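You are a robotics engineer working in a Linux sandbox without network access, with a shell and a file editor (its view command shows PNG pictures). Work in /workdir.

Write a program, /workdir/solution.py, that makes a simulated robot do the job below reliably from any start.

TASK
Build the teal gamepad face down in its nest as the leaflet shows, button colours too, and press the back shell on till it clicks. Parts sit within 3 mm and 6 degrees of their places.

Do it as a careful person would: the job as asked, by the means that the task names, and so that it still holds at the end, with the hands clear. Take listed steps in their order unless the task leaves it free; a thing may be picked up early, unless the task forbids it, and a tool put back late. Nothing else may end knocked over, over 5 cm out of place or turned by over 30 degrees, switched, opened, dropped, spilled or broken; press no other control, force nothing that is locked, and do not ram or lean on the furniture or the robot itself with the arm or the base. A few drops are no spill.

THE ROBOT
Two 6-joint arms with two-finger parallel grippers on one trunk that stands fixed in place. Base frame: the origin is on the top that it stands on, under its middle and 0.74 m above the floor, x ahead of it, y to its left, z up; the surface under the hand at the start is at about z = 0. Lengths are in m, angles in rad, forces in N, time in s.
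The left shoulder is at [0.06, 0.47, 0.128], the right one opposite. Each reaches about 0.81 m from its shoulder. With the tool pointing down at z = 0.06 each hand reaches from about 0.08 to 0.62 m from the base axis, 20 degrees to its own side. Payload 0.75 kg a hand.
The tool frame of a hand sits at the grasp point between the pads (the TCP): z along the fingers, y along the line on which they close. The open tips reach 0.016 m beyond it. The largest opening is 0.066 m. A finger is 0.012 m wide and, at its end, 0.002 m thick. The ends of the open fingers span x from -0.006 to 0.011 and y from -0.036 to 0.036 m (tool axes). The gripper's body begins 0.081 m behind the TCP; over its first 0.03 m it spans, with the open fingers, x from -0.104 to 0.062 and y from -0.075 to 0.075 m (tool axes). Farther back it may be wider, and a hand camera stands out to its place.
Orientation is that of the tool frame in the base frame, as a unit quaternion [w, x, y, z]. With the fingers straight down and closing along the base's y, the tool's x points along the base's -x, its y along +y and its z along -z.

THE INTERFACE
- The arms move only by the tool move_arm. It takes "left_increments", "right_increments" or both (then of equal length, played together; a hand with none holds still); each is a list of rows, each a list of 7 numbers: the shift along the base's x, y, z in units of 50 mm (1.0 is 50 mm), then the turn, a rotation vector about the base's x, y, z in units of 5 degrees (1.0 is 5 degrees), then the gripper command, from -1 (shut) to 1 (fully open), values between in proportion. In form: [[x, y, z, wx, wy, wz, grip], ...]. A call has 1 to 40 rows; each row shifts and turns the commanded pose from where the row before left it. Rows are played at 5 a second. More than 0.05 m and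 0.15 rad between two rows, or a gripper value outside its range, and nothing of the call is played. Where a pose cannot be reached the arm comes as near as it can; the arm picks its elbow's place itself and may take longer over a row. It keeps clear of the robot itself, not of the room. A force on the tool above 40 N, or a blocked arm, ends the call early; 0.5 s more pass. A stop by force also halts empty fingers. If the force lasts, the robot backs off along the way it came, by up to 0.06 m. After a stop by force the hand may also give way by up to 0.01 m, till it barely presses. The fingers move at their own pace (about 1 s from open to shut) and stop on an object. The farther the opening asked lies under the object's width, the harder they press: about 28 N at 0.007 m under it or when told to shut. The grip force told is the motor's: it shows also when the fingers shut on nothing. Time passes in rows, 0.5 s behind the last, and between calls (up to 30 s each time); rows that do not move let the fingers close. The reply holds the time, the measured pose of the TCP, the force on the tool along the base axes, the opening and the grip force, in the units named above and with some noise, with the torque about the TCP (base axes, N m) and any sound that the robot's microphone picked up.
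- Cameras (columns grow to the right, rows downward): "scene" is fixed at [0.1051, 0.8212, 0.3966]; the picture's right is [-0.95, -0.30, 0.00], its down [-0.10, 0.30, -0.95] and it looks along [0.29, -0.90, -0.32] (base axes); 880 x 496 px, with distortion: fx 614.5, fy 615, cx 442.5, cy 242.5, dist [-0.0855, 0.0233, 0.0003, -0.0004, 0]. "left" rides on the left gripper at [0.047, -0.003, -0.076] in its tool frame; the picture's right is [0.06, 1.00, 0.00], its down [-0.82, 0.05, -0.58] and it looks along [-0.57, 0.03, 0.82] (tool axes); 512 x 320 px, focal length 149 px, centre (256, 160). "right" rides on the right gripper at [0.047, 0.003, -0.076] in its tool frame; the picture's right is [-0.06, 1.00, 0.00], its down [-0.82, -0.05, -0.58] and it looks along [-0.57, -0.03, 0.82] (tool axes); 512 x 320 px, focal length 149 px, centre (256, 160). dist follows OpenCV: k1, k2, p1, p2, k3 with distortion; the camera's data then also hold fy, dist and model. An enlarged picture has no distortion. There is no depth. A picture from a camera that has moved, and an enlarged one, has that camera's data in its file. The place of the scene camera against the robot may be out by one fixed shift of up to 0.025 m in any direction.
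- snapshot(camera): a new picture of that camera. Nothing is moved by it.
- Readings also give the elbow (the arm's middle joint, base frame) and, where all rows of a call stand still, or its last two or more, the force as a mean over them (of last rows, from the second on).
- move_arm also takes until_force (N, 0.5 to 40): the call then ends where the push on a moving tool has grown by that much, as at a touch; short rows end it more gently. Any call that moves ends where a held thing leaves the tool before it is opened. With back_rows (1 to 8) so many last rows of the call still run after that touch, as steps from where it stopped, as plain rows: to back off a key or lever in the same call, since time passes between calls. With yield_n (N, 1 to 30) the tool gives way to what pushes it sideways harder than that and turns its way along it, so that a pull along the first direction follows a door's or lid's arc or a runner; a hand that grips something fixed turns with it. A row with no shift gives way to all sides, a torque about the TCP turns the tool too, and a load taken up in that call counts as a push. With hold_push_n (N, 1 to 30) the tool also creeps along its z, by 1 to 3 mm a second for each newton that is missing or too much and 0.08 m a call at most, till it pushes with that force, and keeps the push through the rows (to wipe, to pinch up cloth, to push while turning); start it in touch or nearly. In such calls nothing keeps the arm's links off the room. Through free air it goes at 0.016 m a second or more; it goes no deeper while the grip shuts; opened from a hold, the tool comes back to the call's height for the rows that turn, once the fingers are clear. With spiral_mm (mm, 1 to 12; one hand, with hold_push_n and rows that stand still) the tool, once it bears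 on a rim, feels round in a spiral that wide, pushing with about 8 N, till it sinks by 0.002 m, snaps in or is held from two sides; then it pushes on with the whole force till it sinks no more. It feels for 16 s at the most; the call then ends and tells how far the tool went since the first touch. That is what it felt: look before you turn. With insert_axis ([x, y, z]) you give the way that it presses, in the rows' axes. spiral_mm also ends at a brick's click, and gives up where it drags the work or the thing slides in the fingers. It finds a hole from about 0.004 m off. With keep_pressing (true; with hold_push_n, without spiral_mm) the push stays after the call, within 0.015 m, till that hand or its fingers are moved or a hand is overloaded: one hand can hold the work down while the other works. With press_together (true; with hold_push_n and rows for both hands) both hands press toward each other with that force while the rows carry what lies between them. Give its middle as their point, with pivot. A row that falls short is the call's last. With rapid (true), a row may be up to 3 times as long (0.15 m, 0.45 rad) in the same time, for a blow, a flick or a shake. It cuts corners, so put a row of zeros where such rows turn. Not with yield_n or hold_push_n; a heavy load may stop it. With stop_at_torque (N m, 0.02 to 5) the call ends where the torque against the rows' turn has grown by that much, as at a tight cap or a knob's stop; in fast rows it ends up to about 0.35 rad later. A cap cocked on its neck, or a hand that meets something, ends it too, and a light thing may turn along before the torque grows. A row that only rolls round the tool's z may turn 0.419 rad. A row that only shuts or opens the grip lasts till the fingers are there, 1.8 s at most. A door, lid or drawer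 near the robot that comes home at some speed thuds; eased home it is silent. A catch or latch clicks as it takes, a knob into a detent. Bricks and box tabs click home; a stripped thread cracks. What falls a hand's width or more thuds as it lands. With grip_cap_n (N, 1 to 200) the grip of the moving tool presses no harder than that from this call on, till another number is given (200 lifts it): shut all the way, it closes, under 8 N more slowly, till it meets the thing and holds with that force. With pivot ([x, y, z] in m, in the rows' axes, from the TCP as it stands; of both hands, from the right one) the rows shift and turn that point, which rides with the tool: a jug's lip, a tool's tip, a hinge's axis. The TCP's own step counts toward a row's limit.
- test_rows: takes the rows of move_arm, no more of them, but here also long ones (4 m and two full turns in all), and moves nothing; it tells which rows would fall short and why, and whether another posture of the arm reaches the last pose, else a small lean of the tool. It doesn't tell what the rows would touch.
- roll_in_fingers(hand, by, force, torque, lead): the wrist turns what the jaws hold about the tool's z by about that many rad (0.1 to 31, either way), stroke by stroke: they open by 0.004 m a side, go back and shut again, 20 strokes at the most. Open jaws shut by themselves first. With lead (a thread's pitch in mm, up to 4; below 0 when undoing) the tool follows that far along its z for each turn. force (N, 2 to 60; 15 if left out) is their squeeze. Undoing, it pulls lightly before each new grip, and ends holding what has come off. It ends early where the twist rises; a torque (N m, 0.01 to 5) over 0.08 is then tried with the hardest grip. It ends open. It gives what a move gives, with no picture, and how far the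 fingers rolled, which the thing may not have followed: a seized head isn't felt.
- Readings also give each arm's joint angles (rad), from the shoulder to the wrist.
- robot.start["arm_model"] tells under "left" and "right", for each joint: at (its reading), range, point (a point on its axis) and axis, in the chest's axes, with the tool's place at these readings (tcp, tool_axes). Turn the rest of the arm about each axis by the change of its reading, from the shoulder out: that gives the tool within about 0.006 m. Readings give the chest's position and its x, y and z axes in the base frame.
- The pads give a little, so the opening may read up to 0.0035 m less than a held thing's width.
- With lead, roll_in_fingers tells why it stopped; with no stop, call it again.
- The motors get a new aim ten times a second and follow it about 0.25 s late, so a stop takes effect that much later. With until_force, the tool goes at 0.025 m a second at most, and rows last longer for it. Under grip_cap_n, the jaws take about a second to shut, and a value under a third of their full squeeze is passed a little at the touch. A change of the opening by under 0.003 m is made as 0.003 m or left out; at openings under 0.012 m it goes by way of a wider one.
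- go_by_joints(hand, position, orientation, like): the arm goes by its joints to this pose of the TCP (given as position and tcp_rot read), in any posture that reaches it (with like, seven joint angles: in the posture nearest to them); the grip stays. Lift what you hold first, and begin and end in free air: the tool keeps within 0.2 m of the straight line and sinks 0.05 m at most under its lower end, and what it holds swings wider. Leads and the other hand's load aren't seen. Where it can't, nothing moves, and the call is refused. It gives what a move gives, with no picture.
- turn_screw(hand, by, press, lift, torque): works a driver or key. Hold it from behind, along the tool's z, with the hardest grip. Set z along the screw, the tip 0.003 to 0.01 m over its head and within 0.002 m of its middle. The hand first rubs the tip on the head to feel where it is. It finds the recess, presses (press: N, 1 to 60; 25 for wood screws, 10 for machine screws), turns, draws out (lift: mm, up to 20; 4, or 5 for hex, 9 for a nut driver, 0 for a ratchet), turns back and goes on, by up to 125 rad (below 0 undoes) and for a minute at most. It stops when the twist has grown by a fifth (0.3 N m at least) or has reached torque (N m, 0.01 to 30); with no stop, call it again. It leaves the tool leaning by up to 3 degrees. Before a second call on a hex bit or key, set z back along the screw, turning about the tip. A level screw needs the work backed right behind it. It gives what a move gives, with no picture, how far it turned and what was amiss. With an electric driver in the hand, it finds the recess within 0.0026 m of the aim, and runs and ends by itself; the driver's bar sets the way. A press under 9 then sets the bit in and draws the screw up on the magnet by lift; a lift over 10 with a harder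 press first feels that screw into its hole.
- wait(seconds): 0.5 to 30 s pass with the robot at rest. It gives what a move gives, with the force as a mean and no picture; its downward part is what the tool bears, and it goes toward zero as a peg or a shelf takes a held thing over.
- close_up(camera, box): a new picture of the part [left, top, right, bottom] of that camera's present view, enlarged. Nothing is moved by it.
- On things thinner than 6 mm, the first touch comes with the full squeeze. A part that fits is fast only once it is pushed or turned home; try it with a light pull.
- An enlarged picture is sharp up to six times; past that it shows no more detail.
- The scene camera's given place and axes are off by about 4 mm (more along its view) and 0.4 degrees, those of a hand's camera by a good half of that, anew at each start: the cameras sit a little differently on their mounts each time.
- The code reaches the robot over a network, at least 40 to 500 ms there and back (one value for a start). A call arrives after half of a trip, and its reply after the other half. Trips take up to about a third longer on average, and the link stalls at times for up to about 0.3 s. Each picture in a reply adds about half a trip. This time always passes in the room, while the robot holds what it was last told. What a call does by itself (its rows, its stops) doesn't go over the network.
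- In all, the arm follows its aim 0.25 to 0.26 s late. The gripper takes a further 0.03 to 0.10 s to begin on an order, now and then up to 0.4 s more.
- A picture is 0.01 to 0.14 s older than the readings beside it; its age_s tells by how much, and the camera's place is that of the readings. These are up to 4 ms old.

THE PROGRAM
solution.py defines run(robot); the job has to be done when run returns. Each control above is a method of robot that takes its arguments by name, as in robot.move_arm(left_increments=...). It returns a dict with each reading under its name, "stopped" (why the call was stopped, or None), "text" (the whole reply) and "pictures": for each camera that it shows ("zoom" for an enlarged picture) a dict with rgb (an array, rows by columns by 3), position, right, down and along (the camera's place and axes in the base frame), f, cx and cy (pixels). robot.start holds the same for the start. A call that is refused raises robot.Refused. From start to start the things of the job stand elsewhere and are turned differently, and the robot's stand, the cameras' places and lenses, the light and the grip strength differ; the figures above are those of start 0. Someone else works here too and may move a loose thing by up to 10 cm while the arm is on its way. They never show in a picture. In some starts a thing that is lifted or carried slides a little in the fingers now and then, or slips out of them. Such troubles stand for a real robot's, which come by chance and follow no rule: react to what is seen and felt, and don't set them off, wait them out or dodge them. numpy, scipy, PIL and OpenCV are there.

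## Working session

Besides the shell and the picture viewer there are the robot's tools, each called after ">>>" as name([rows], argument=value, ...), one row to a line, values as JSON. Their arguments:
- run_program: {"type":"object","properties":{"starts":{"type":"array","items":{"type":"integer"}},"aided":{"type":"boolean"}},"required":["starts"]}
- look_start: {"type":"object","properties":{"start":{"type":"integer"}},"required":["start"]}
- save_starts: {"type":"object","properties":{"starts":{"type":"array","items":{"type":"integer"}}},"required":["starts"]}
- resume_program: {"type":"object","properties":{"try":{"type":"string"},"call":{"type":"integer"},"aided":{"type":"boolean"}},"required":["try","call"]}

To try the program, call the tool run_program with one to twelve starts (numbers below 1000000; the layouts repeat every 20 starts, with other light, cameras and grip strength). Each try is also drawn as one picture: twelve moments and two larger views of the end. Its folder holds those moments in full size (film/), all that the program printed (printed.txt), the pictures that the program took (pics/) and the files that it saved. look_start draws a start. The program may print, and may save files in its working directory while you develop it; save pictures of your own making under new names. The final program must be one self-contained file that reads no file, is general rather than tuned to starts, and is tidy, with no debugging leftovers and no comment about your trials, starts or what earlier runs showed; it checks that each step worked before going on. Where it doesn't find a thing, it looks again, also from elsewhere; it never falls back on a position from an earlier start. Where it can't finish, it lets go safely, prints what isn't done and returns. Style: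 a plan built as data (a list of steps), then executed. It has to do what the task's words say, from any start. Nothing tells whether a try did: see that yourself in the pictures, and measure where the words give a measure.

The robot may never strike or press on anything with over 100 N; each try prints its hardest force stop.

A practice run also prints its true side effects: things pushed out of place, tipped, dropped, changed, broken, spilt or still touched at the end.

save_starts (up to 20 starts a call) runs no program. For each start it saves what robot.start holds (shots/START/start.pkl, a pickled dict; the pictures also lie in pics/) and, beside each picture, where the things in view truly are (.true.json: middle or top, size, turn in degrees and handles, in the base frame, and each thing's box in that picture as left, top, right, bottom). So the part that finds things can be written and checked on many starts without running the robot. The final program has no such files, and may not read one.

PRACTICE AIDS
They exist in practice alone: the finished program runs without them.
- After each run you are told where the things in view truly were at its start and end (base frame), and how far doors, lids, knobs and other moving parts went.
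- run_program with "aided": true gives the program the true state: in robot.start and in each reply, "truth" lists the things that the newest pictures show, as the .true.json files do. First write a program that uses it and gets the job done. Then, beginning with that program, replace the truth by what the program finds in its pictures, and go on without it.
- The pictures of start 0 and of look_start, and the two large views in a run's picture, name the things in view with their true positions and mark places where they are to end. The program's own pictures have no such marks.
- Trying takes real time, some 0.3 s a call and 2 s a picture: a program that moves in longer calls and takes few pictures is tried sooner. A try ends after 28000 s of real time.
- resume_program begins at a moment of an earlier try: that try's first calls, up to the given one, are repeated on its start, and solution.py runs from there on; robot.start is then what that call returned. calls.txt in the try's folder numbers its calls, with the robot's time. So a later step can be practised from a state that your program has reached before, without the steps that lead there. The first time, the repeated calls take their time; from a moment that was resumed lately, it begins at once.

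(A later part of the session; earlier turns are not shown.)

```bash
cd /workdir; cat src/p3_vision.py
```

```text
# ------------------------------------------------------------------------------- vision

class View:
    """A picture with its camera's pose, and the things that may hide others in it."""

    def __init__(self, picture, camera, balance, fingers):
        self.rgb = picture["rgb"].astype(np.float32) * balance.astype(np.float32)
        self.f, self.centre = picture["f"], np.array([picture["cx"], picture["cy"]])
        self.size = np.array(self.rgb.shape[1::-1])
        self.camera = camera
        self.fingers = self.covers = fingers        # lists of (solids, pose)
        self.blurs = {}

    def among(self, things):
        """The same view, knowing of these things as well."""
        def shows(points):
            pixels = self.project(points)
            return (pixels.max(0) > 0).all() and (pixels.min(0) < self.size).all()

        view = copy(self)
        view.covers = self.fingers + [([s for s in solids if shows(apply(pose, s.points))], pose) for solids, pose in things]
        return view

    def project(self, points):
        local = apply(inv(self.camera), points)
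        return local[..., :2] / np.maximum(local[..., 2:], 1.0) * self.f + self.centre

    def scale_at(self, point):
        """Pixels per mm."""
        return self.f / max((point - self.camera[:3, 3]) @ self.camera[:3, 2], 1.0)

    def point_at(self, pixel, height):
        """Where the line of sight through a pixel meets a level plane."""
        ray = self.camera[:3, :3] @ np.r_[(np.asarray(pixel) - self.centre) / self.f, 1]
        return self.camera[:3, 3] + ray * (height - self.camera[2, 3]) / min(ray[2], -1e-3)

    def inside(self, pixels, margin=2):
        return ((pixels > margin) & (pixels < self.size - margin)).all(-1)

    def sample(self, pixels, blur=0, image=None):
        if image is None:
            if blur not in self.blurs:
                self.blurs[blur] = cv2.GaussianBlur(self.rgb, (0, 0), blur) if blur else self.rgb
            image = self.blurs[blur]
        at = (pixels - 0.5).astype(np.float32)
        return cv2.remap(image, at[..., 0], at[..., 1], cv2.INTER_LINEAR, borderMode=cv2.BORDER_REPLICATE)

    def blocked(self, points, things, near=0.0, far=1.0):
        """Which lines of sight meet one of the things between these fractions of the way."""
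        hit = np.zeros(len(points), bool)
        for solids, pose in things:
            eye = apply(inv(pose), self.camera[:3, 3])
            rays = apply(inv(pose), points) - eye
            for solid in solids:
                enter, leave = solid.span(eye, rays)
                hit |= (enter < leave) & (enter < far) & (leave > near)
        return hit

    def silhouette(self, solids, pose, shrink=1.0, corner=(0, 0), shape=None, whole=False):
        """A picture that is 1 where the coloured pieces (or all of them) show."""
        image = np.zeros(shape or self.rgb.shape[:2], np.uint8)
        points = [apply(pose, solid.points) for solid in solids]
        eye = self.camera[:3, 3]
        order = sorted(range(len(solids)), key=lambda k: -norm(points[k].mean(0) - eye))
        for k in order:
            pixels = np.clip(self.project(points[k]) / shrink - corner - 0.5, -4000, 4000)
            hull = cv2.convexHull(np.round(pixels * 8).astype(np.int32))
            cv2.fillConvexPoly(image, hull, int(whole or solids[k].coloured), shift=3)
        return image

    def covered(self):
        mask = np.zeros(self.rgb.shape[:2], np.uint8)
        for solids, pose in self.fingers:
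            mask |= self.silhouette(solids, pose, whole=True)
        return cv2.dilate(mask, np.ones((3, 3), np.uint8)) > 0

    def share(self, model, pose):
        """How much of a thing is in the picture and not hidden by others."""
        points = apply(pose, model.surface)
        return (self.inside(self.project(points)) & ~self.blocked(points, self.covers, far=0.99)).mean()

    def right_way_round(self, model, pose):
        """The pose, or its half turn if the bold print shows on the other side."""
        def ink(turned_pose):
            patch = self.sample(self.project(apply(turned_pose, model.bold_print))).mean(2) + 1
            return 1 - np.mean(patch / cv2.dilate(patch, np.ones((7, 7), np.uint8)))

        return pose if model.bold_print is None else max(pose @ turned(Z, [0, 180]), key=ink)

    def grain(self, blur):
        """For each pixel, the doubled direction of the edge there as a vector of length 0 to 1."""
        image = 16 * np.sqrt(cv2.GaussianBlur(self.rgb, (0, 0), blur))
        dx, dy = (cv2.Sobel(image, -1, *order, scale=blur / 8) for order in ((1, 0), (0, 1)))
        xx, yy, xy = ((a * b).sum(2) for a, b in ((dx, dx), (dy, dy), (dx, dy)))
        return np.dstack([xx - yy, 2 * xy]) * (~self.covered() / (xx + yy + 20))[..., None]

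    def likeness(self, model):
        """From -1 to 1 for each pixel: how much it looks like the model's colour."""
        rgb = cv2.GaussianBlur(self.rgb, (0, 0), 0.8)
        hue, saturation, value = cv2.split(cv2.cvtColor(rgb, cv2.COLOR_RGB2HSV))
        free = ~self.covered()
        if model.colour in ("dark", "light"):
            window = 5 * model.radius * self.scale_at(self.point_at(self.size / 2, 0))
            shrink = min(1, 21 / window)
            plain = np.where(free & (saturation < 0.3), value, np.median(value[free])).clip(0, 255).astype(np.uint8)
            ground = cv2.medianBlur(cv2.resize(plain, None, fx=shrink, fy=shrink, interpolation=cv2.INTER_AREA), 21)
            ratio = np.log((value + 5) / (cv2.resize(ground, tuple(self.size)) + 5.0))
            score = (-ratio - 0.25) / 0.2 if model.colour == "dark" else (ratio - 0.12) / 0.1
            score = np.minimum(score, (0.2 * value + 12 - saturation * value) / 5)
        else:
            middle, tolerance, least = model.colour
            score = np.minimum((tolerance - abs((hue - middle + 180) % 360 - 180)) / 4, (saturation - least) / 0.06)
            score = np.minimum(score, (saturation * value - 14) / 5)
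        return np.where(free, np.clip(score, -1, 1), 0).astype(np.float32)


def visible_edges(model, pose, view):
    """The model's edge samples that the view shows, and for each a direction across it."""
    edges = model.edges
    sight = apply(inv(pose), view.camera[:3, 3]) - edges["at"]
    upper, lower = ((edges[face] * sight).sum(1) > 0 for face in ("upper", "lower"))
    keep = np.where(edges["ridge"], upper | lower, upper != lower)
    keep &= upper | ((edges["upper"] * edges["lower"]).sum(1) > -0.99)
    edges, upper, sight = edges[keep], upper[keep], sight[keep]
    across = np.cross(edges["along"], np.where(upper[:, None], edges["upper"], -edges["lower"]))
    aside = unit(np.cross(edges["along"], sight))
    aside *= np.sign((aside * across).sum(1, keepdims=True))
    beside = apply(pose, edges["at"] + 0.3 * aside + 0.8 * unit(sight))
    keep = view.inside(view.project(beside), 3)
    keep &= ~view.blocked(beside, [(model.solids, pose)] + view.covers)
    keep &= ~view.blocked(apply(pose, edges["at"] - 0.5 * aside + 1.5 * unit(sight)), view.covers)
    if model.colour == "dark":
        behind = view.blocked(apply(pose, edges["at"] + aside), [(model.solids, pose)] + view.fingers, far=9)
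        keep &= ~(behind & edges["signed"])
    return edges[keep], aside[keep]


def match_edges(edges, aside, pose, view, reach):
    """For each edge sample: its normal in the picture, the edge found along it, and its strength."""
    pixels = view.project(apply(pose, edges["at"]))
    along = unit(view.project(apply(pose, edges["at"] + 0.1 * edges["along"])) - pixels)
    normal = np.c_[-along[:, 1], along[:, 0]]
    normal *= np.sign(((view.project(apply(pose, edges["at"] + 0.1 * aside)) - pixels) * normal).sum(1))[:, None]
    pace = max(0.5, reach / 10)
    offsets = np.arange(-np.ceil(reach / pace) - 3, np.ceil(reach / pace) + 4) * pace
    line = pixels[:, None] + normal[:, None] * offsets[:, None]
    profile = sum(view.sample(line + k * pace * along[:, None], int(pace)) for k in (-3, 0, 3)) / 3
    brightness = np.clip(profile.mean((1, 2)) / 90, 0.45, 1)
    profile = (profile * edges["key"][:, None]).sum(2) / brightness[:, None]
    fall = profile[:, :-4] - profile[:, 4:]
    fall = np.where(edges["signed"][:, None], fall, abs(fall))
    offsets = offsets[2:-2]
    peak = (fall[:, 1:-1] >= fall[:, :-2]) & (fall[:, 1:-1] > fall[:, 2:])
    merit = peak * np.sqrt(np.maximum(fall[:, 1:-1], 0)) * np.exp(-0.5 * (offsets[1:-1] / reach) ** 2)
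    best, rows = merit.argmax(1) + 1, np.arange(len(edges))
    before, top, after = (fall[rows, best + k] for k in (-1, 0, 1))
    offset = offsets[best] + pace * 0.5 * (before - after) / np.minimum(before - 2 * top + after, -1e-6)
    strength = np.clip((top - 3) / 9, 0, 1) * (merit.max(1) > 0)
    return normal, pixels + normal * np.clip(offset, -2 * reach, 2 * reach)[:, None], strength


FINE = (2.5, 1.5, 1, 0.6, 0.5)      # reaches of a fit that starts close


@dataclass
class Fit:
    pose: np.ndarray
    quality: float = 0.0    # the share of the edges in view that were found where the model has them
    count: int = 0          # edge samples in view
    score: float = 0.0      # the quality, together with how well the colour fits


def belief(pose, shift, turn, axes=np.eye(3)):
    """A prior on a pose: spreads in mm and degrees, along and about the given axes (columns)."""
    weights = np.zeros((6, 6))
    weights[:3, :3] = axes.T / np.broadcast_to(shift, 3)[:, None]
    weights[3:, 3:] = axes.T / np.radians(np.broadcast_to(turn, 3))[:, None]
    return pose, weights.T @ weights


def refine(model, pose, view, reaches, prior):
    """Fit the model's edges to a view, looking as far (mm) as each reach says in turn."""
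    expected, firmness = prior
    for reach in reaches:
        edges, aside = visible_edges(model, pose, view)
        if len(edges) < 8:
            return Fit(pose)
        scale = view.scale_at(apply(pose, model.middle))
        span = max(2.0, reach * scale)
        normal, target, strength = match_edges(edges, aside, pose, view, span)
        spread = max(0.5, span / 5)
        for _ in range(5):
            points = apply(pose, edges["at"])
            miss = ((target - view.project(points)) * normal).sum(1)
            local = apply(inv(view.camera), points)
            slope = np.c_[normal, -(normal * local[:, :2]).sum(1) / local[:, 2]] * view.f / local[:, 2:]
            slope = slope @ view.camera[:3, :3].T
            slope = np.c_[slope, np.cross(points - pose[:3, 3], slope)]
            weight = strength / (1 + (miss / spread) ** 2) / spread ** 2 * min(1, 60 / len(edges))
            pull = slope.T @ (weight * miss) - firmness @ gap(pose, expected)
            pose = moved(pose, np.linalg.solve(firmness + slope.T @ (slope * weight[:, None]), pull))
    found = np.minimum(1, 2 * strength) * (abs(miss) < max(0.8, 0.2 * scale))
    return Fit(pose, found.mean(), len(edges))


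def overlap(model, pose, view, likeness):
    """How well the model's colour shows where it should, and not around it; from 0 to 1."""
    shape = view.silhouette(model.solids, pose) > 0
    grow = max(3, int(4 * view.scale_at(apply(pose, model.middle))))
    around = (cv2.dilate(shape.astype(np.uint8), np.ones((2 * grow + 1,) * 2, np.uint8)) > 0) & ~shape
    inside, outside = ((region & (likeness > 0)).sum() / max(1, (region & (likeness != 0)).sum()) for region in (shape, around))
    return inside * (1 - outside)


def slide(model, poses, view, likeness, reach):
    """Slide each pose on its level, by up to `reach`, onto matching pixels; the best come first."""
    middle = np.mean([apply(pose, model.middle) for pose in poses], axis=0)
    scale = view.scale_at(middle)
    shrink = max(1.0, model.radius * scale / 32)
    small = cv2.resize(likeness, None, fx=1 / shrink, fy=1 / shrink, interpolation=cv2.INTER_AREA)
    play = int(reach * scale / shrink) + 1
    half = int(1.6 * model.radius * scale / shrink) + 2
    results = []
    for pose in poses:
        centre = apply(pose, model.middle)
        pixel = view.project(centre)
        corner = np.round(pixel / shrink) - half
        shape = view.silhouette(model.solids, pose, shrink, corner, (2 * half, 2 * half)).astype(np.float32)
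        window = cv2.warpAffine(small, np.c_[np.eye(2), play - corner], (2 * (half + play),) * 2,
                                flags=cv2.INTER_NEAREST, borderValue=-0.3)
        _, score, _, best = cv2.minMaxLoc(cv2.matchTemplate(window, shape, cv2.TM_CCORR))
        shift = view.point_at(pixel + (np.array(best) - play) * shrink, centre[2]) - centre
        results.append((score, pose_of(shift) @ pose))
    return [pose for _, pose in sorted(results, key=lambda result: -result[0])]


def snap(model, poses, view, grain, reach):
    """Slide each pose on its level, by up to `reach`, onto edges that run like its own; the best come first."""
    results = []
    for pose in poses:
        edges, _ = visible_edges(model, pose, view)
        edges = edges[::len(edges) // 100 + 1]
        shifts = grid(*[np.linspace(-reach, reach, 2 * int(min(14, reach / 0.6)) + 1)] * 2)
        at = apply(pose, edges["at"])
        x, y = unit(view.project(apply(pose, edges["at"] + 0.1 * edges["along"])) - view.project(at)).T
        if len(edges) >= 8:
            scores = (view.sample(view.project(at + shifts[:, None]), image=grain) * np.c_[y * y - x * x, -2 * x * y]).sum(2)
            results.append((scores.mean(1).max(), pose_of(shifts[scores.mean(1).argmax()]) @ pose))
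    return [pose for _, pose in sorted(results, key=lambda result: -result[0])]


def track(model, view, prior, reach, poses=None):
    """The best fit of a thing that should be within `reach` of the prior's pose, or of one of the poses."""
    expected = prior[0]
    grain = view.grain(max(1.0, 0.3 * view.scale_at(apply(expected, model.middle))))
    starts = [expected] + snap(model, [expected] if poses is None else poses, view, grain, reach)[:3]
    return max((refine(model, pose, view, FINE[1:], prior) for pose in starts), key=lambda fit: fit.quality)


def blobs(likeness):
    """The middles (pixels) and areas of the patches that match."""
    _, _, stats, middles = cv2.connectedComponentsWithStats((likeness > 0).astype(np.uint8))
    return [(middle + 0.5, area) for middle, area in zip(middles[1:], stats[1:, cv2.CC_STAT_AREA]) if area >= 12]


def detect(model, view, guesses_at, shift=(8, 8, 3), turn=(8, 8, 12)):
    """Fits of the model to the patches of its colour in a view, the best first.

    `guesses_at` gives, for a pixel, groups of poses in which the thing might lie there.
    """
    scale = view.scale_at(view.point_at(view.size / 2, 0))
    closing = cv2.getStructuringElement(cv2.MORPH_ELLIPSE, (int(0.07 * model.radius * scale) * 2 + 1,) * 2)
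    likeness = cv2.morphologyEx(view.likeness(model), cv2.MORPH_CLOSE, closing)
    grain = view.grain(max(1.0, 0.35 * scale))
    fits = []
    for pixel, area in blobs(likeness):
        if not 0.05 < area / view.scale_at(view.point_at(pixel, 15)) ** 2 / model.area < 4:
            continue
        tried = []
        for handicap, poses in guesses_at(pixel):
            for reach in (0.6, 0.25, 0.1):
                poses = slide(model, poses, view, likeness, reach * model.radius)[:max(4, len(poses) // 2)]
            reaches = [reach for reach in (6, 4, *FINE) if reach < model.radius / 4]
            starts = [(pose, reaches) for pose in distinct(poses)]
            if model.radius < 40:
                starts += [(pose, FINE[2:]) for pose in snap(model, poses, view, grain, min(9, 0.6 * model.radius))[:1]]
            for pose, reaches in starts:
                fit = refine(model, pose, view, reaches, belief(pose, shift, turn))
                strayed = max(0, abs(gap(fit.pose, pose)[2]) / shift[2] - 1.5)
                fit.score = (fit.quality + overlap(model, fit.pose, view, likeness)) / 2 - handicap - 0.05 * strayed
                fit.score *= min(1, 0.3 + view.share(model, fit.pose))
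                tried.append(fit)
        fits += sorted(tried, key=lambda fit: -fit.score)[:1]
    return sorted(fits, key=lambda fit: -fit.score)


def distinct(poses):
    """The first of the poses, and the first that is turned well away from it."""
    others = [pose for pose in poses if pose[:3, 0] @ poses[0][:3, 0] < 0]
    return poses[:1] + others[:1]
```

```bash
cd /workdir; cat src/p4_arms.py
```

```text
# --------------------------------------------------------------------------------- arms

JOINTS = [0, 1, 3, 4, 5, 6]         # the arm's six among the seven that are read
TIP = pose_of((4, 0, 15))           # the hand's frame in the tool's
DOWN = turned(Y, 180)
WIDEST = 66.0
LEAST_ELBOW = 0.52                  # rad; a straighter arm is hard to steer
MOST_WAIST = 1.29                   # rad; farther round, the arm would meet the robot's body
FRICTION = np.array([2.4, 19, 6.5, 1.5, 3, 1.5]) / 1000     # rad by which a moving joint trails its aim
DROOP = np.array([0, 20, 8, 0, -2, 0]) / 1000               # rad by which a joint left to itself sags
TOUCH, FIRM_TOUCH, HARDEST_PRESS = 7.5, 12.0, 33.0          # N, as read


def hand_pose(place, azimuth, lean):
    """Fingers down, turned about the vertical and leaning about their closing line (degrees)."""
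    return pose_of(place) @ turned(Z, azimuth) @ DOWN @ turned(Y, lean)


class Chain:
    """Kinematics of a six-joint arm whose last three axes meet; takes stacks as well."""

    def __init__(self, model, chest):
        self.at, self.limits = (np.array(model[key])[JOINTS] for key in ("at", "range"))
        self.points = np.array(model["point"])[JOINTS] * 1000 + chest
        self.axes = unit(np.array(model["axis"])[JOINTS])
        self.rest = pose_from_axes(model["tool_axes"], np.array(model["tcp"]) * 1000 + chest) @ TIP
        self.shoulder = self.points[1]

    def turn(self, joint, by):
        return pose_of(turn=np.asarray(by)[..., None] * self.axes[joint])[..., :3, :3]

    def forward(self, angles):
        pose = self.rest
        for k in reversed(range(6)):
            spin = pose_of(self.points[k], (angles[..., k] - self.at[k])[..., None] * self.axes[k])
            pose = spin @ pose_of(-self.points[k]) @ pose
        return pose

    def inverse(self, pose):
        """Joint angles with the elbow up; a pose out of reach gets a straight elbow."""
        axes, motion = self.axes, pose @ inv(self.rest)
        elbow, wrist = self.points[[2, 4]]
        upper, fore = elbow - self.shoulder, wrist - elbow
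        target = motion[..., :3, :3] @ wrist + motion[..., :3, 3] - self.shoulder

        def hinge(joint, first, second, cosine):
            now = angle_about(axes[joint], first, second)
            return np.sign(now) * np.arccos(np.clip(cosine, -1, 1)) - now

        waist = angle_about(axes[0], upper + fore, target)
        cosine = ((target ** 2).sum(-1) - upper @ upper - fore @ fore) / (2 * norm(upper) * norm(fore))
        bend = hinge(2, upper, fore, cosine)
        in_plane = (self.turn(0, -waist) @ target[..., None])[..., 0]
        lift = angle_about(axes[1], upper + self.turn(2, bend) @ fore, in_plane)
        rest = self.turn(2, -bend) @ self.turn(1, -lift) @ self.turn(0, -waist) @ motion[..., :3, :3]
        pitch = hinge(4, axes[3], axes[5], rest @ axes[5] @ axes[3])
        roll = angle_about(axes[3], self.turn(4, pitch) @ axes[5], rest @ axes[5])
        spin = angle_about(axes[5], axes[4], self.turn(4, -pitch) @ self.turn(3, -roll) @ rest @ axes[4])
        angles = np.stack([waist, lift, bend, roll, pitch, spin], -1) + self.at
        return (angles + np.pi) % (2 * np.pi) - np.pi

    def allows(self, angles):
        inside = (angles > self.limits[:, 0] + 0.1) & (angles < self.limits[:, 1] - 0.1)
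        return inside.all(-1) & (angles[..., 0] < MOST_WAIST) & (angles[..., 2] > LEAST_ELBOW) & (angles[..., 4] > 0.35)


def camera_pose(picture):
    return pose_from_axes([picture[key] for key in ("right", "down", "along")], np.array(picture["position"]) * 1000)


class Arm:
    """One arm with its gripper and camera. Poses are true poses of the hand's frame."""

    def __init__(self, robot, side):
        self.robot, self.side = robot, side
        start = robot.start
        self.chain = Chain(start["arm_model"][side], np.array(start["chest position"]) * 1000)
        self.sign = np.sign(self.chain.shoulder[1])
        self.offsets = np.zeros(6)                  # true joint angles less the read ones
        self.way = np.zeros(6)                      # the sense in which each joint moved last
        self.grip = WIDEST
        self.load = None                            # the transfer that is under way
        self.clicked = False                        # whether a click has been heard
        self.read(start)
        self.aim = self.angles - DROOP
        self.picture = start["pictures"][side]
        self.told_mounts = [inv(self.chain.forward(self.angles)) @ camera_pose(self.picture)]
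        self.mount = self.told_mounts[0]
        self.balance = np.ones(3)

    def read(self, reply):
        self.reply = reply
        tool = self.chain.forward(np.array(reply[f"{self.side}_joint angles"])[JOINTS]) @ inv(TIP)
        tool[:3, 3] = np.array(reply[f"{self.side}_position"]) * 1000
        self.angles = self.solve(tool @ TIP)
        self.opening = reply[f"{self.side}_gripper_width"] * 1000
        self.push = reply[f"{self.side}_wrist_force"][2]
        self.clicked |= any(sound in str(reply.get("heard")) for sound in ("snap", "click"))

    def solve(self, poses):
        """Joint angles for the poses, with the rounding in the arm's model taken out."""
        first = self.chain.inverse(poses)
        return 2 * first - self.chain.inverse(self.chain.forward(first))

    @property
    def pose(self):
        return self.chain.forward(self.angles + self.offsets)

    def reaches(self, poses):
        return self.chain.allows(self.chain.inverse(poses) - self.offsets)

    def within_reach(self, poses):
        """The poses, each shifted as far as the elbow and the waist need."""
        poses = np.array(poses)
        for _ in range(60):
            angles = self.chain.inverse(poses) - self.offsets
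            far, behind = angles[..., 2:3] < LEAST_ELBOW - 0.04, angles[..., :1] > MOST_WAIST + 0.02
            if not (far | behind).any():
                break
            poses[..., :3, 3] += 3 * (far * unit((self.chain.shoulder - poses[..., :3, 3]) * (X + Y)) + behind * X)
        return poses

    def play(self, aims, rests=1):
        """Send the motors' aims through these joint angles, and stay at the last for some rows."""
        tools = self.chain.forward(np.array([self.aim, *aims])) @ inv(TIP)
        grip = float(np.clip(2 * self.grip / WIDEST - 1, -1, 1))
        rows = []
        for before, after in zip(tools, tools[1:]):
            step = gap(after, before)
            count = int(max(norm(step[:3]) / 48, norm(step[3:]) / 0.145)) + 1
            rows += [(np.r_[step[:3] / 50, np.degrees(step[3:]) / 5] / count).tolist() + [grip]] * count
        rows += [[0.0] * 6 + [grip]] * rests
        for first in range(0, len(rows), 40):
            self.read(self.robot.move_arm(**{f"{self.side}_increments": rows[first:first + 40]}))
            if self.reply["stopped"]:
                self.aim, self.way = self.angles - DROOP, np.zeros(6)
                raise Trouble(f"the {self.side} arm was {self.reply['stopped'].split(';')[0]}")
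        self.aim = aims[-1] if len(aims) else self.aim

    def follow(self, path):
        """Move through the poses, leading each joint by its friction."""
        aims, aim, last = [], self.aim, self.angles
        for angles in self.solve(np.array(path)) - self.offsets:
            step = np.where(abs(angles - last) > 0.0004, angles - last, 0)
            way = np.where(step != 0, np.sign(step), self.way)
            slack = FRICTION * (way - self.way)
            if not aims and abs(slack).max() > 0.015:
                aims += [aim + slack / 2, aim + slack]
            aim, last, self.way = aim + step + slack, last + step, way
            aims.append(aim)
        self.play(aims)

    def line(self, start, goal, pace):
        """Poses on a straight way, about `pace` apart; the wrist turns within its limits."""
        ends = self.chain.inverse(np.array([start, goal]))
        turn = max(abs(ends[1] - ends[0])[3:].max(), norm(gap(goal, start)[3:]))
        count = int(max(norm(goal[:3, 3] - start[:3, 3]), 280 * turn) / pace) + 1
        share = np.linspace(0, 1, count + 1)[1:, None]
        poses = self.chain.forward(ends[0] + share * (ends[1] - ends[0]))
        poses[:, :3, 3] = start[:3, 3] + share * (goal[:3, 3] - start[:3, 3])
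        return self.within_reach(poses)

    def slide_to(self, goal, pace=8):
        self.follow(self.line(self.pose, goal, pace))

    def descend(self, goal, entry=0.0):
        """Sink onto a pose, or until something bears the hand; gives the height that is left.

        Down to `entry` above the pose the steps get ever shorter, and each makes up for the last
        one's error; below, the hand goes straight down and lets itself be guided. The joints keep
        their sense of motion throughout, so their friction does little harm.
        """
        lead, lag = self.aim - self.angles, 0
        for _ in range(30):
            error = gap(self.pose, goal)
            height, aside = error[2], max(norm(error[:2]), np.degrees(norm(error[3:])) / 2)
            if height < 0.7 or lag > (4.5 if self.push > TOUCH else 14) or self.push > FIRM_TOUCH:
                break
            free = height - entry
            if free > 0.7:
                wanted = entry + (0 if free < 2.6 else min(free - 1.5, (0.75 if aside > 2.5 else 0.45) * free))
                kept = 0.35 * error * [1, 1, 0, 1, 1, 1] * (aside < 1)
                self.slide_to(raised(moved(goal, kept), wanted), 5)
            else:
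                wanted = height - np.clip(height + 0.3, 1.5, 3.5)
                self.slide_to(raised(self.pose, wanted - height), 5)
            left = gap(self.pose, goal)[2]
            if height - left > 0.5 * (height - wanted) and self.push < TOUCH:
                lead, lag = self.aim - self.angles, 0
            else:
                lag += left - wanted
        height = gap(self.pose, goal)[2]
        if lag > 2 or self.push > TOUCH:
            self.play([self.angles + lead])
        return height

    def press(self):
        """From a touch, press straight down ever harder until it clicks, and ease off again."""
        start, lead = self.pose, self.aim - self.angles
        for _ in range(25):
            home = self.clicked
            if self.push > HARDEST_PRESS or gap(start, self.pose)[2] > 10:
                break
            self.slide_to(raised(self.pose, -4 if self.push < 25 else -2.5), 5)
            if home:
                break
        self.play(np.linspace(self.aim, self.angles + lead, 7)[1:])

    def rise(self, height):
        goal = raised(self.pose, height)
        for _ in range(4):
            self.slide_to(raised(self.pose, gap(goal, self.pose)[2]), 6)
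            if gap(goal, self.pose)[2] < 0.35 * height:
                break

        """Open or shut the fingers and wait until they stand still."""
        self.grip = opening
        for _ in range(4):
            before = self.opening
            self.play([], rests=2)
            if abs(self.opening - before) < 0.5 or abs(self.opening - opening) < 0.7:
                break

    def holds(self, width):
        return -4.5 < self.opening - width < 2.5

    def preview(self, hand, picture=None):
        """The view from a pose of the hand; without a picture it tells only what would show where."""
        fingers = [(fingers_model(round(self.opening)).solids, hand)]
        return View(picture or self.picture, hand @ self.mount, self.balance, fingers)

    def look(self, points):
        """A new view, enlarged around the points."""
        whole = self.preview(self.pose)
        pixels = np.clip(whole.project(points), 0, whole.size)
        low, high = pixels.min(0), pixels.max(0)
        half = np.clip(((high - low) / whole.size).max(), 1 / 6, 1) * whole.size / 2
        middle = np.clip((low + high) / 2, half, whole.size - half)
        box = np.r_[middle - half, middle + half].tolist()
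        picture = self.robot.close_up(camera=self.side, box=box)["pictures"]["zoom"]
        self.told_mounts.append(inv(self.chain.forward(self.angles)) @ camera_pose(picture))
        told = np.median(self.told_mounts, 0)
        self.angles = self.solve(camera_pose(picture) @ inv(pose_from_axes(told[:3, :3].T, told[:3, 3])))
        return self.preview(self.pose, picture)
```

```bash
cd /workdir; cat src/p5_planning.py
```

```text
# ----------------------------------------------------------------------------- planning

@lru_cache(None)
def hand_points(opening):
    """Points on the fingers, and on the underside of the rest of the hand."""
    backs = (0, 1, 2, 3.5, 5, 7, 9, 12, 15, 19, 24, 30, 37, 45)
    rings = np.concatenate([finger_points(opening, side, backs) for side in (1, -1)])
    fingers = [rings + share * (np.roll(rings, 1, 1) - rings) for share in np.arange(6) / 6]
    span = opening / 2 + 62
    body = [grid(np.linspace(-29, 15, 4), np.linspace(-span, span, 15), -48),
            grid(np.linspace(-45, 60, 9), np.linspace(-85, 85, 14), -94),
            grid(np.linspace(-122, -45, 7), np.linspace(-45, 45, 8), -112),
            grid(np.linspace(38, 60, 3), np.linspace(-20, 20, 4), -86),
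            np.c_[circle(55, corners=12), np.full(12, -200)]]
    return np.reshape(fingers, (-1, 3)), np.vstack(body)


class Terrain:
    """The height of everything on the bench, on a 1 mm grid, also widened by each margin."""
    CORNER, SHAPE, WIDEST_MARGIN = np.array([-80, -620]), (880, 1240), 12

    def __init__(self, things, layer=0):
        heights = np.full(self.SHAPE, layer, np.float32)
        for solids, pose in things:
            back = inv(pose)
            for solid in solids:
                cells = self.cells(apply(pose, solid.points))
                rows, columns = np.mgrid[tuple(map(slice, cells.min(0), cells.max(0) + 1))]
                above = np.stack([rows + self.CORNER[0], columns + self.CORNER[1], 0 * rows + 1000], -1)
                enter, leave = solid.span(apply(back, above), -back[:3, 2])
                heights[rows, columns] = np.maximum(heights[rows, columns], np.where(enter < leave, 1000 - enter, 0))
        self.maps = [heights]
        for margin in range(self.WIDEST_MARGIN):
            shape = cv2.MORPH_CROSS if margin % 2 else cv2.MORPH_RECT
            self.maps.append(cv2.dilate(self.maps[-1], cv2.getStructuringElement(shape, (3, 3))))

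    def cells(self, points):
        return np.clip(np.round(points[..., :2] - self.CORNER), 0, np.array(self.SHAPE) - 1).astype(int)

    def height(self, points, margin=0):
        cells = self.cells(points)
        return self.maps[margin][cells[..., 0], cells[..., 1]]

    def room(self, poses, points, headroom):
        """For each pose, the margin by which its points clear everything; -1 if they don't."""
        placed = points @ poses[..., :3, :3].swapaxes(-1, -2) + poses[..., None, :3, 3]
        cells = self.cells(placed)
        flat = cells[..., 0] * self.SHAPE[1] + cells[..., 1]
        return sum((placed[..., 2] > heights.take(flat) + min(margin, headroom) * 0.5).all(-1)
                   for margin, heights in enumerate(self.maps)) - 1

    def clearance(self, hands, opening):
        fingers, body = hand_points(round(opening))
        return np.minimum(self.room(hands, fingers, 1), 2 * self.room(hands, body, 12) - 12)


def free_room(arm, hands, terrain):
    """For each pose, the margin by which the hand and its load stay clear."""
    opening = max(arm.grip, arm.opening)
    points = [hand_points(round(opening))[0], hand_points(round(arm.opening))[0]]
    if arm.load:
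        points.append(apply(arm.load.held, arm.load.part.model.surface))
    return np.minimum(terrain.clearance(hands, opening), terrain.room(hands, np.vstack(points), 12))


def choose_route(arm, goal, terrain):
    """Poses between which straight ways take the hand up, across and down to the goal."""
    start, best = arm.pose, None
    for height in (0, 55, 65, 80, 100, 130, 165, 200):
        tops = [arm.within_reach(raised(end, max(0, height - end[2, 3]))) for end in (start, goal)]
        room = free_room(arm, arm.line(*tops, 6), terrain).min()
        if best is None or room > best[0]:
            best = room, tops
        if room >= 10:
            break
    if best[0] < 2:
        raise Trouble(f"no free way for the {arm.side} hand")
    stops = [start]
    for stop in (*best[1], goal):
        if norm(gap(stop, stops[-1]) * [1, 1, 1, 99, 99, 99]) > 1:
            stops.append(stop)
    return stops


def choose_viewpoint(arm, point, distance, slant, bearing, terrain):
    """A pose from which the camera sees the point from this far, and its cost.

    The line of sight should be `slant` degrees off the vertical and, if given, run along `bearing`.
    """
    azimuth, lean, aside = (a.ravel() for a in np.meshgrid(np.arange(-180, 180, 15), np.arange(-50, 31, 5), (6, 13, 20)))
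    hands = hand_pose((0, 0, 0), azimuth, lean)
    sights = -(hands @ turned(Y, -aside))[:, :3, 2]
    hands[:, :3, 3] = point + distance * sights - hands[:, :3, :3] @ arm.mount[:3, 3]
    angles = arm.chain.inverse(hands) - arm.offsets
    if bearing is None:
        astray = abs(aside - lean - slant)
    else:
        astray = np.degrees(np.arccos(np.clip(sights @ (turned(Z, bearing) @ turned(Y, -slant))[:3, 2], -1, 1)))
    cost = astray / 12 + abs(aside - 13) / 20 + abs(lean) / 60
    cost += (abs(angles - arm.angles) * [1, 1, 0.5, 0.4, 0.4, 0.4]).sum(1)
    line = point + sights[:, None] * np.arange(16, 90, 4)[:, None]
    cost += 3 * (line[..., 2] < terrain.height(line, 4)).any(1)
    usable = np.flatnonzero(arm.chain.allows(angles) & (hands[:, 2, 3] > 52))
    usable = usable[terrain.clearance(hands[usable], WIDEST) >= 10]
    if not len(usable):
        return None, np.inf
    best = usable[cost[usable].argmin()]
    return hands[best], cost[best]


def fit_arms(arms, sightings, shell):
    """Find each arm's joint offsets from views of the front shell; gives the shell's pose.

    A sighting is an arm, its read joint angles and the shell's pose as its camera saw it.
    """
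    floor = pose_of(FLOOR * Z)
    spreads = np.r_[0.25, 0.25, 0.5, np.radians([0.25, 0.25, 0.1])]
    expected = np.r_[300, 300, 0.2, np.tile([0.02] * 6 + [0.004] * 3, len(arms))]

    def unpack(values):
        own = values[3:].reshape(-1, 9)
        return (moved(shell, np.r_[values[:2], 0, 0, 0, values[2]]),
                {arm: (mine[:6], pose_of(turn=mine[6:]) @ arm.mount) for arm, mine in zip(arms, own)})

    def misses(values):
        place, settings = unpack(values)
        seen = [arm.chain.forward(angles + settings[arm][0]) @ settings[arm][1] @ pose for arm, angles, pose in sightings]
        return np.concatenate([gap(pose @ floor, place @ floor) / spreads for pose in seen] + [values / expected])

    place, settings = unpack(least_squares(misses, 0 * expected, x_scale=expected, loss="soft_l1", f_scale=3).x)
    for arm in arms:
        arm.offsets, arm.mount = settings[arm]
    return place


@dataclass
class Grip:
    """A way to take a part: across `width`, with the fingertips `depth` past `place` in the part's frame.

    Without a depth, the lower corner of the fingertips comes level with `place`.
    """
    width: float
    place: tuple
    leans: tuple                # against the part's own axis: from, at best, to
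    azimuths: tuple = None      # None for a round part
    depth: float = None
    handicap: float = 0.0


@dataclass(eq=False)
class Part:
    name: str
    model: Model
    grips: list
    rests: list                 # (handicap, turns) in which it may be found lying
    ways: int                   # in how many ways round it fits its seat
    entry: float                # how far above its seat it first meets the shell
    release: float = 0.0        # how far above its seat it is let go
    seat: np.ndarray = None     # in the front shell's frame
    stand: np.ndarray = None    # where it can be set down, if it doesn't stand on a flat top
    lifted: Model = None        # its looks in the hand, if they differ
    pose: np.ndarray = None     # None while it isn't known, or in a hand
    score: float = 0.0          # how well it was seen there
    last_place: np.ndarray = None
    seated: bool = False
    stopovers: int = 0          # how often it has been set down to be taken anew

    def lose(self, place):
        self.pose, self.score, self.last_place = None, 0.0, place

    def seats(self, shell):
        return shell @ self.seat @ turned(Z, np.arange(self.ways) * 360 / self.ways)


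def lying(tilt, headings=(0,), spins=(0,)):
    return np.array([turned(Z, heading) @ turned(Y, tilt) @ turned(Z, spin) for heading in headings for spin in spins])


def gamepad_parts():
    """The loose parts by name; the buttons get their seats from the leaflet."""
    def every(step, end=360):
        return range(0, end, step)

    def across(widths, place, lean):
        return [Grip(width, place, (-lean, 0, lean), azimuths) for width, azimuths in zip(widths, ((90, 270), (0, 180)))]

    button_grips = [Grip(14, (0, 0, 11), (-120, 10, 120), depth=2.5), Grip(14, (0, 0, 10), (-20, 0, 20), handicap=4),
                    Grip(10.6, (0, 0, 4), (120, 180, 240), depth=2)]
    button_rests = [(0, lying(0)), (0.03, lying(79, every(15))), (0.05, lying(180))]
    parts = [Part(f"{colour} button", button_model(colour), button_grips, button_rests, 24, STEM_LENGTH, 5)
             for colour in BUTTON_COLOURS]
    cross_grips = [Grip(30, (0, 0, 11), (-45, -15, -15), depth=2.5), Grip(30, (0, 0, 10), (-20, -15, -10), handicap=4)]
    parts.append(Part("cross", cross_model(False), cross_grips, [(0, lying(0))], 4, STEM_LENGTH, 3.5,
                      pose_of((*CROSS_HOLE, FLOOR - STEM_LENGTH)), lifted=cross_model(True)))
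    pad, motor = pad_model(), motor_model()
    motor_rests = [(0, lying(0, every(15)))] + [(0.03, lying(90, [heading], every(45))) for heading in every(30)]
    for side, centre, cup in zip(("left", "right"), (CLUSTER, CROSS_HOLE), CUPS):
        parts.append(Part(f"{side} pad", pad, [Grip(35, (0, 0, 0.3), (-35, 5, 35))],
                          [(0, lying(0))], 24, 4.5, 0.5, pose_of((*centre, FLOOR + 4))))
        parts.append(Part(f"{side} motor", motor, [Grip(22, (0, 0, 12), (-120, 5, 120), depth=2.5)],
                          motor_rests, 1, 6, 0.5, pose_of((*cup, FLOOR))))
    parts.append(Part("main board", main_board_model(), across((34.6, 54.6), (-4, 0, 2.3), 60),
                      [(0, lying(0, every(6))), (0.02, lying(50, every(8)))], 1, 7.5, 0,
                      pose_of((-6, 0, PCB_SEAT)), pose_of((80, -185, STAND_TOP))))
    parts.append(Part("battery", battery_model(), across((30, 50), (0, 0, 4.6), 45),
                      [(0, lying(0, every(6, 180)))], 1, 4, 0, pose_of((-10, 0, PCB_SEAT + PCB_THICK))))
    parts.append(Part("back shell", back_shell_model(), across((58.3,), (-5, 0, 1.5), 40),
                      [(0, lying(0, every(6)))], 1, TAB_TOP - RIM, 1, pose_of(RIM * Z)))
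    return {part.name: part for part in parts}


def level(pose):
    """The pose on the bench's top that has the same place and heading."""
    return pose_of(pose[:3, 3] * (X + Y)) @ turned(Z, heading_of(pose[:3, 0]))


def resting(model, poses, places):
    """The poses, shifted so that the model's middle is over each place and its lowest point level with it."""
    poses = np.array(np.broadcast_arrays(poses, pose_of(places))[0])
    turns = poses[..., :3, :3]
    poses[..., :3, 3] = places - (turns @ model.middle) * (X + Y)
    poses[..., 2, 3] -= (turns[..., 2, :] @ model.points.T).min(-1)
    return poses


@dataclass
class Hold:
    """A planned grasp of a part by an arm."""
    arm: Arm
    grasp: np.ndarray           # the hand in the part's frame
    width: float
    opening: float              # of the fingers, while they come down around the part
    cost: float = 0.0


@dataclass
class Transfer:
    """One carry of a part, to its seat or to a stopover on the bench."""
    part: Part
    hold: Hold = None
    target: np.ndarray = None   # where the part is let go
    cost: float = np.inf
    final: bool = False
    held: np.ndarray = None     # the part in the hand's frame, as last measured


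def clears_bench(hands):
    """Whether the gripper's body stays off a flat top; it bulges more on the side away from its camera."""
    return (hands[..., 2, 2] < -0.54) & (hands[..., 2, 0] < 0.65)


def strain(arm, hands):
    """How awkward poses of the hand are for the arm; infinite where it cannot work."""
    angles = arm.chain.inverse(hands) - arm.offsets
    lean = 180 - tilt_of(hands)
    cost = (lean / 32) ** 2 + 20 * hands[..., 2, 1] ** 2 + 5 * np.maximum(0, 0.95 - angles[..., 2]) + abs(angles[..., 5]) / 4
    return np.where(arm.chain.allows(angles) & arm.reaches(raised(hands, 30)) & clears_bench(hands), cost, np.inf)


def tightness(clearance):
    return np.where(clearance < 0, np.inf, 5 / (1 + np.maximum(clearance, 0)) ** 1.3)


def grasps_of(grip, pose, step=1):
    """The hand's poses in the frame of a part that lies in this pose, and their costs."""
    least, best, most = grip.leans
    azimuths = grip.azimuths or heading_of(pose[2, :3]) * (tilt_of(pose) > 20) + np.arange(0, 360, 15 * step)
    azimuth, lean = (a.ravel() for a in np.meshgrid(azimuths, np.arange(least, most + 1, 5 * step)))
    grasps = hand_pose(grip.place, azimuth, lean)
    if grip.depth is None:
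        grasps[:, 2, 3] += 4.6 * abs(grasps[:, 2, 0])
    else:
        grasps = grasps @ pose_of(grip.depth * Z)
    return grasps, grip.handicap + np.minimum(((lean - best) / 28) ** 2, 4)


def holds_on(part, arm, terrain):
    """The ways in which this arm can take the part where it lies."""
    holds = []
    for grip in part.grips:
        grasps, costs = grasps_of(grip, part.pose)
        costs = costs + strain(arm, part.pose @ grasps)
        grasps, costs = grasps[costs < 20], costs[costs < 20]
        if len(grasps):
            openings = np.minimum(grip.width + np.array([12, 8, 5]), WIDEST)
            extra = np.array([tightness(terrain.clearance(part.pose @ grasps, opening)) + 0.5 * k
                              for k, opening in enumerate(openings)])
            holds += [Hold(arm, grasp, grip.width, openings[k], cost)
                      for cost, grasp, k in zip(costs + extra.min(0), grasps, extra.argmin(0)) if cost < np.inf]
    return holds


def best_transfer(part, holds, targets_for, terrain):
    """The cheapest pair of a hold and a target; `targets_for` gives a grasp's targets and their costs."""
    best = Transfer(part)
    for hold in sorted(holds, key=lambda hold: hold.cost):
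        targets, costs = targets_for(hold.grasp)
        if hold.cost + np.min(costs, initial=np.inf) >= best.cost:
            continue
        hands = targets @ hold.grasp
        costs = hold.cost + costs + strain(hold.arm, hands)
        order = [k for k in np.argsort(costs)[:30] if costs[k] < best.cost]
        if order:
            costs = costs[order] + tightness(terrain.clearance(hands[order], min(hold.width + 5, WIDEST)))
            if costs.min() < best.cost:
                best = Transfer(part, hold, targets[order[costs.argmin()]], costs.min())
    return best


def seating_cost(grasp):
    """A part is set in less surely by a hand that leans far."""
    return (np.maximum(0, 180 - tilt_of(grasp) - 20) / 8) ** 2


def onward_costs(part, arms, starts, seats, terrain):
    """What it would cost to take the part from each start to its seat, or else to stand it up elsewhere."""
    costs = np.full(len(starts), 30.0)
    for arm, grip in product(arms, part.grips):
        grasps, own = grasps_of(grip, starts[0], 1 if grip.azimuths else 2)
        usable = clears_bench(grasps) & clears_bench(starts[0] @ grasps)
        grasps, own = grasps[usable], own[usable]
        if len(grasps):
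            hands = seats[::max(1, len(seats) // 12), None] @ grasps
            at_seat = np.minimum(strain(arm, hands) + seating_cost(grasps), 12)
            at_seat[at_seat < 12] += tightness(terrain.clearance(hands[at_seat < 12], min(grip.width + 5, WIDEST)))
            own = own + np.minimum(at_seat.min(0), 12)
            good = np.argsort(own)[:48]
            totals = strain(arm, starts[:, None] @ grasps[good]) + own[good]
            best = good[totals.argmin(1)]
            costs = np.minimum(costs, totals.min(1) + tightness(terrain.clearance(starts @ grasps[best], min(grip.width + 8, WIDEST))))
    return costs


def stopovers(part, arms, bench, terrain):
    """For best_transfer: the ways to set a part down where either arm can take it anew."""
    places = bench.free_places(part.model.radius, terrain)
    far = np.max([np.linalg.norm(places - arm.chain.shoulder, axis=1) for arm in arms], axis=0)
    places = places[np.argsort(far + 3 * np.maximum(0, 200 - places[:, 0]))[:42:3]]

    def spread(pose, step):
        return resting(part.model, turned(Z, np.arange(0, 360, step)) @ pose, places[:, None]).reshape(-1, 4, 4)

    groups = [spread(bench.shell, 15) if part.stand is None else bench.shell @ part.stand @ turned(Z, [0, 180])]
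    if part.pose is not None and tilt_of(part.pose) > 30:
        groups.append(spread(part.pose, 30))
    seats = raised(part.seats(bench.shell), part.release)
    costs = np.concatenate([onward_costs(part, arms, group, seats, terrain) + extra for group, extra in zip(groups, (0, 12))])

    def targets_for(grasp):
        """Besides those, the part can go under an upright hand, or on its side if it is upside down."""
        turns = [DOWN @ inv(grasp)] if grasp[2, 2] < 0.5 else turned(grasp[:3, 1], [90, -90])
        anyhow = np.concatenate([spread(turn, 45) for turn in turns])
        return np.concatenate([*groups, anyhow]), np.r_[costs, np.full(len(anyhow), 41.0)]

    return targets_for


def plan_transfer(part, holds, arms, bench):
    """The part's next carry: straight to its seat, unless a stopover is much cheaper."""
    terrain, reluctance = bench.terrain(without=part), 2.5 + 4 * part.stopovers
    seats = raised(part.seats(bench.shell), part.release)
    best = best_transfer(part, holds, lambda grasp: (seats, seating_cost(grasp)), terrain)
    best.final = True
    if best.cost > reluctance + 2:
        relay = best_transfer(part, holds, stopovers(part, arms, bench, terrain), terrain)
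        best = relay if relay.cost + reluctance < best.cost else best
    if best.hold is None:
        raise Trouble(f"neither hand can take the {part.name} on from where it is")
    return best


def plan_set_down(load, arms, bench):
    """Where to let go of a part as it is held now, from as little height as can be."""
    terrain = bench.terrain()
    hold = replace(load.hold, grasp=inv(load.held))
    targets, costs = stopovers(load.part, arms, bench, terrain)(hold.grasp)
    for drop in (0, 3, 8, 20):
        relay = best_transfer(load.part, [hold], lambda grasp: (raised(targets, drop), costs), terrain)
        if relay.hold is not None:
            return relay.target
    raise Trouble(f"there is no room to set the {load.part.name} down")
```

```bash
cd /workdir; cat src/p6_bench.py
```

```text
# -------------------------------------------------------------------------------- bench

SURE, DOUBTFUL = 0.7, 0.5       # scores of a fit


class Bench:
    """What is known of the things on the bench, and how to find them in a view."""

    def __init__(self):
        self.shell_model, self.leaflet_model = front_shell_model(), leaflet_model()
        self.shell_fittings, self.board_fittings, self.stand = shell_fittings(), board_fittings(), leaflet_stand()
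        self.pole = [prism(circle(60, corners=12), 0, 600)]
        self.shell = None           # the pose of the front shell and its work board
        self.leaflet = None
        self.parts = gamepad_parts()

    def things(self, without=None):
        """(solids, pose) of everything whose place is known."""
        things = [(self.pole, np.eye(4)), (self.shell_model.solids + self.shell_fittings + self.board_fittings, self.shell)]
        if self.leaflet is not None:
            things.append((self.stand, self.leaflet))
        return things + [self.body_of(part) for part in self.parts.values() if part is not without and part.pose is not None]

    def body_of(self, part):
        return part.model.solids, self.shell @ part.seat if part.seated else part.pose

    def nest(self):
        """The fixed things that stand high enough to hide a part."""
        tall = [solid for solid in self.board_fittings if solid.points[:, 2].max() > FLOOR]
        return [(self.shell_model.solids + self.shell_fittings + tall, self.shell)]

    def terrain(self, without=None, layer=0):
        """The heights of the things; a layer stands for what may lie about unseen."""
        if self.shell is None:
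            return Terrain([(self.pole + [prism(rectangle(400, 600, (400, 0)), 0, 90)], np.eye(4))])
        things = self.things(without)
        if self.leaflet is None:
            things.append(([Solid(np.vstack([grid((135, 400), (-350, 350)), grid((235, 400), (-350, 350), 270)]))], self.shell))
        return Terrain(things, layer)

    def ground(self, point):
        """The height of the flat top under a point."""
        tops = [solid for solid in self.board_fittings + self.shell_model.solids if solid.points[:, 2].max() <= FLOOR]
        spans = [solid.span(apply(inv(self.shell), point * (X + Y)), Z) for solid in tops]
        return max([0] + [leave for enter, leave in spans if enter < leave])

    def free_places(self, radius, terrain):
        """Points on flat tops that have room around them for a thing of this size."""
        places = grid(range(150, 460, 15), range(-300, 301, 15))
        disc = np.vstack([circle(r, corners=24) for r in np.linspace(0, radius + 2, 5)])
        around = places[:, None, :2] + disc
        places[:, 2] = terrain.height(around).min(1)
        return places[(terrain.height(around, 12).max(1) < places[:, 2] + 0.5) & (places[:, 2] < BOARD_TOP + 1)]

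    def spot_shell(self, view):
        """The best fit of the front shell anywhere in a view."""
        def guesses_at(pixel):
            return [(0, resting(self.shell_model, lying(0, range(0, 360, 6)), view.point_at(pixel, FLOOR) - 3 * Z))]

        return (detect(self.shell_model, view, guesses_at, (20, 20, 20), 5) or [Fit(np.eye(4))])[0]

    def shell_view(self, view, load=()):
        """The view with all that may hide the front shell's edges."""
        seated = [self.body_of(part) for part in self.parts.values() if part.seated]
        return view.among([(self.shell_fittings, self.shell), *seated, *load])

    def part_view(self, view, part):
        """The view with all that may hide this part."""
        others = [other for other in self.parts.values() if other.pose is not None and other is not part]
        return view.among(self.nest() + [self.body_of(other) for other in others if other.seated or other.model.radius > 50])

    def spot_leaflet(self, view):
        """The best fit of the leaflet in a view, standing behind the work board and facing it."""
        upright = self.shell @ LEAFLET_LEAN
        spot = apply(upright, self.leaflet_model.spot)

        def guesses_at(pixel):
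            place = view.point_at(pixel, spot[2])
            return [(0, [pose_of(place - spot) @ upright])] if apply(inv(self.shell), place)[0] > 150 else []

        return (detect(self.leaflet_model, view, guesses_at, (15, 15, 3), (0.7, 1, 4)) or [Fit(np.eye(4))])[0]

    def read_colours(self, view):
        """Which colour the leaflet shows at each button hole; None if that can't be made out."""
        shifts = grid(np.arange(-12, 13), np.arange(-12, 13))
        seen = {}
        for colour in BUTTON_COLOURS:
            likeness = view.likeness(self.parts[f"{colour} button"].model)
            likeness = cv2.GaussianBlur(likeness, (0, 0), 1.5 * view.scale_at(apply(self.leaflet, DIAMOND)))
            for hole, spot in DIAMOND_SPOTS.items():
                pixels = view.project(apply(self.leaflet, DIAMOND + shifts + (*spot, 0)))
                seen[hole, colour] = view.sample(pixels[None], image=likeness)[0]
        ranked = sorted((np.min([seen[pair] for pair in zip(DIAMOND_SPOTS, order)], axis=0).max(), order)
                        for order in permutations(BUTTON_COLOURS))
        (second, _), (best, order) = ranked[-2:]
        return dict(zip(DIAMOND_SPOTS, order)) if best > 0.2 and best > second + 0.5 else None

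    def spot(self, part, view):
        """Fits of a part's model in a view, the best first."""
        model = part.model
        taken = [self.body_of(other) for other in self.parts.values() if other.seated and other.model is model]
        taken += [(self.stand, self.leaflet)] if self.leaflet is not None else []

        def grounds(pixel, height):
            """The heights on which the part might stand, if its coloured middle is that much above them."""
            for top in {self.ground(view.point_at(pixel, height + top)) for top in (BOARD_TOP, PEDESTAL_TOP, FLOOR)}:
                if abs(self.ground(view.point_at(pixel, height + top)) - top) < 7:
                    yield top
            seat = apply(self.shell @ part.seat, model.points[:, 2].min() * Z)
            for top in seat[2] + np.array([0, 0.5, 1]) * part.entry:
                if norm((view.point_at(pixel, height + top) - seat)[:2]) < 8 + model.radius / 2:
                    yield top

        def guesses_at(pixel):
            place = view.point_at(pixel, BOARD_TOP + model.spot[2] - model.points[:, 2].min())
            if place[0] < 50 or abs(apply(inv(self.shell), place)[1]) > 420 or view.blocked(place[None], taken)[0]:
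                return
            for handicap, turns in part.rests:
                poses = resting(model, turns, np.zeros(3))
                spots = poses[:, :3, :3] @ model.spot + poses[:, :3, 3]
                height = spots[:, 2].mean()
                for top in grounds(pixel, height):
                    yield handicap, pose_of((view.point_at(pixel, height + top) - spots) * (X + Y) + top * Z) @ poses

        view = self.part_view(view, part)
        return detect(model, view, guesses_at, (8, 8, max(3, model.radius / 8)))

    def note(self, part, fit):
        """Take a fit as the place of the part or its twin, unless something was seen better."""
        middle = apply(fit.pose, part.model.middle)

        def covers(other):
            return norm(apply(other.pose, other.model.middle) - middle) < 0.6 * min(other.model.radius, 30)

        loose = [other for other in self.parts.values() if not other.seated]
        there = [other for other in loose if other.pose is not None and covers(other)]
        twins = [other for other in loose if other.model is part.model]
        owner = min(twins, key=lambda twin: (twin not in there, twin.score))
        if all(fit.score > other.score for other in there + [owner]):
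            for other in there:
                other.lose(middle)
            owner.pose, owner.score = fit.pose, fit.score

    def scan(self, view):
        """Note every loose part that the view shows."""
        for part in {part.model: part for part in self.parts.values() if not part.seated}.values():
            for fit in self.spot(part, view):
                if fit.score > DOUBTFUL:
                    self.note(part, fit)

    def sort_twins(self):
        """Of two like parts, let the one that lies farther left be the one for the left seat."""
        for part, twin in permutations(self.parts.values(), 2):
            if twin.model is part.model and part.pose is not None and twin.pose is not None:
                if (twin.pose[1, 3] - part.pose[1, 3]) * (part.seat[1, 3] - twin.seat[1, 3]) > 0:
                    (part.pose, part.score), (twin.pose, twin.score) = (twin.pose, twin.score), (part.pose, part.score)
```

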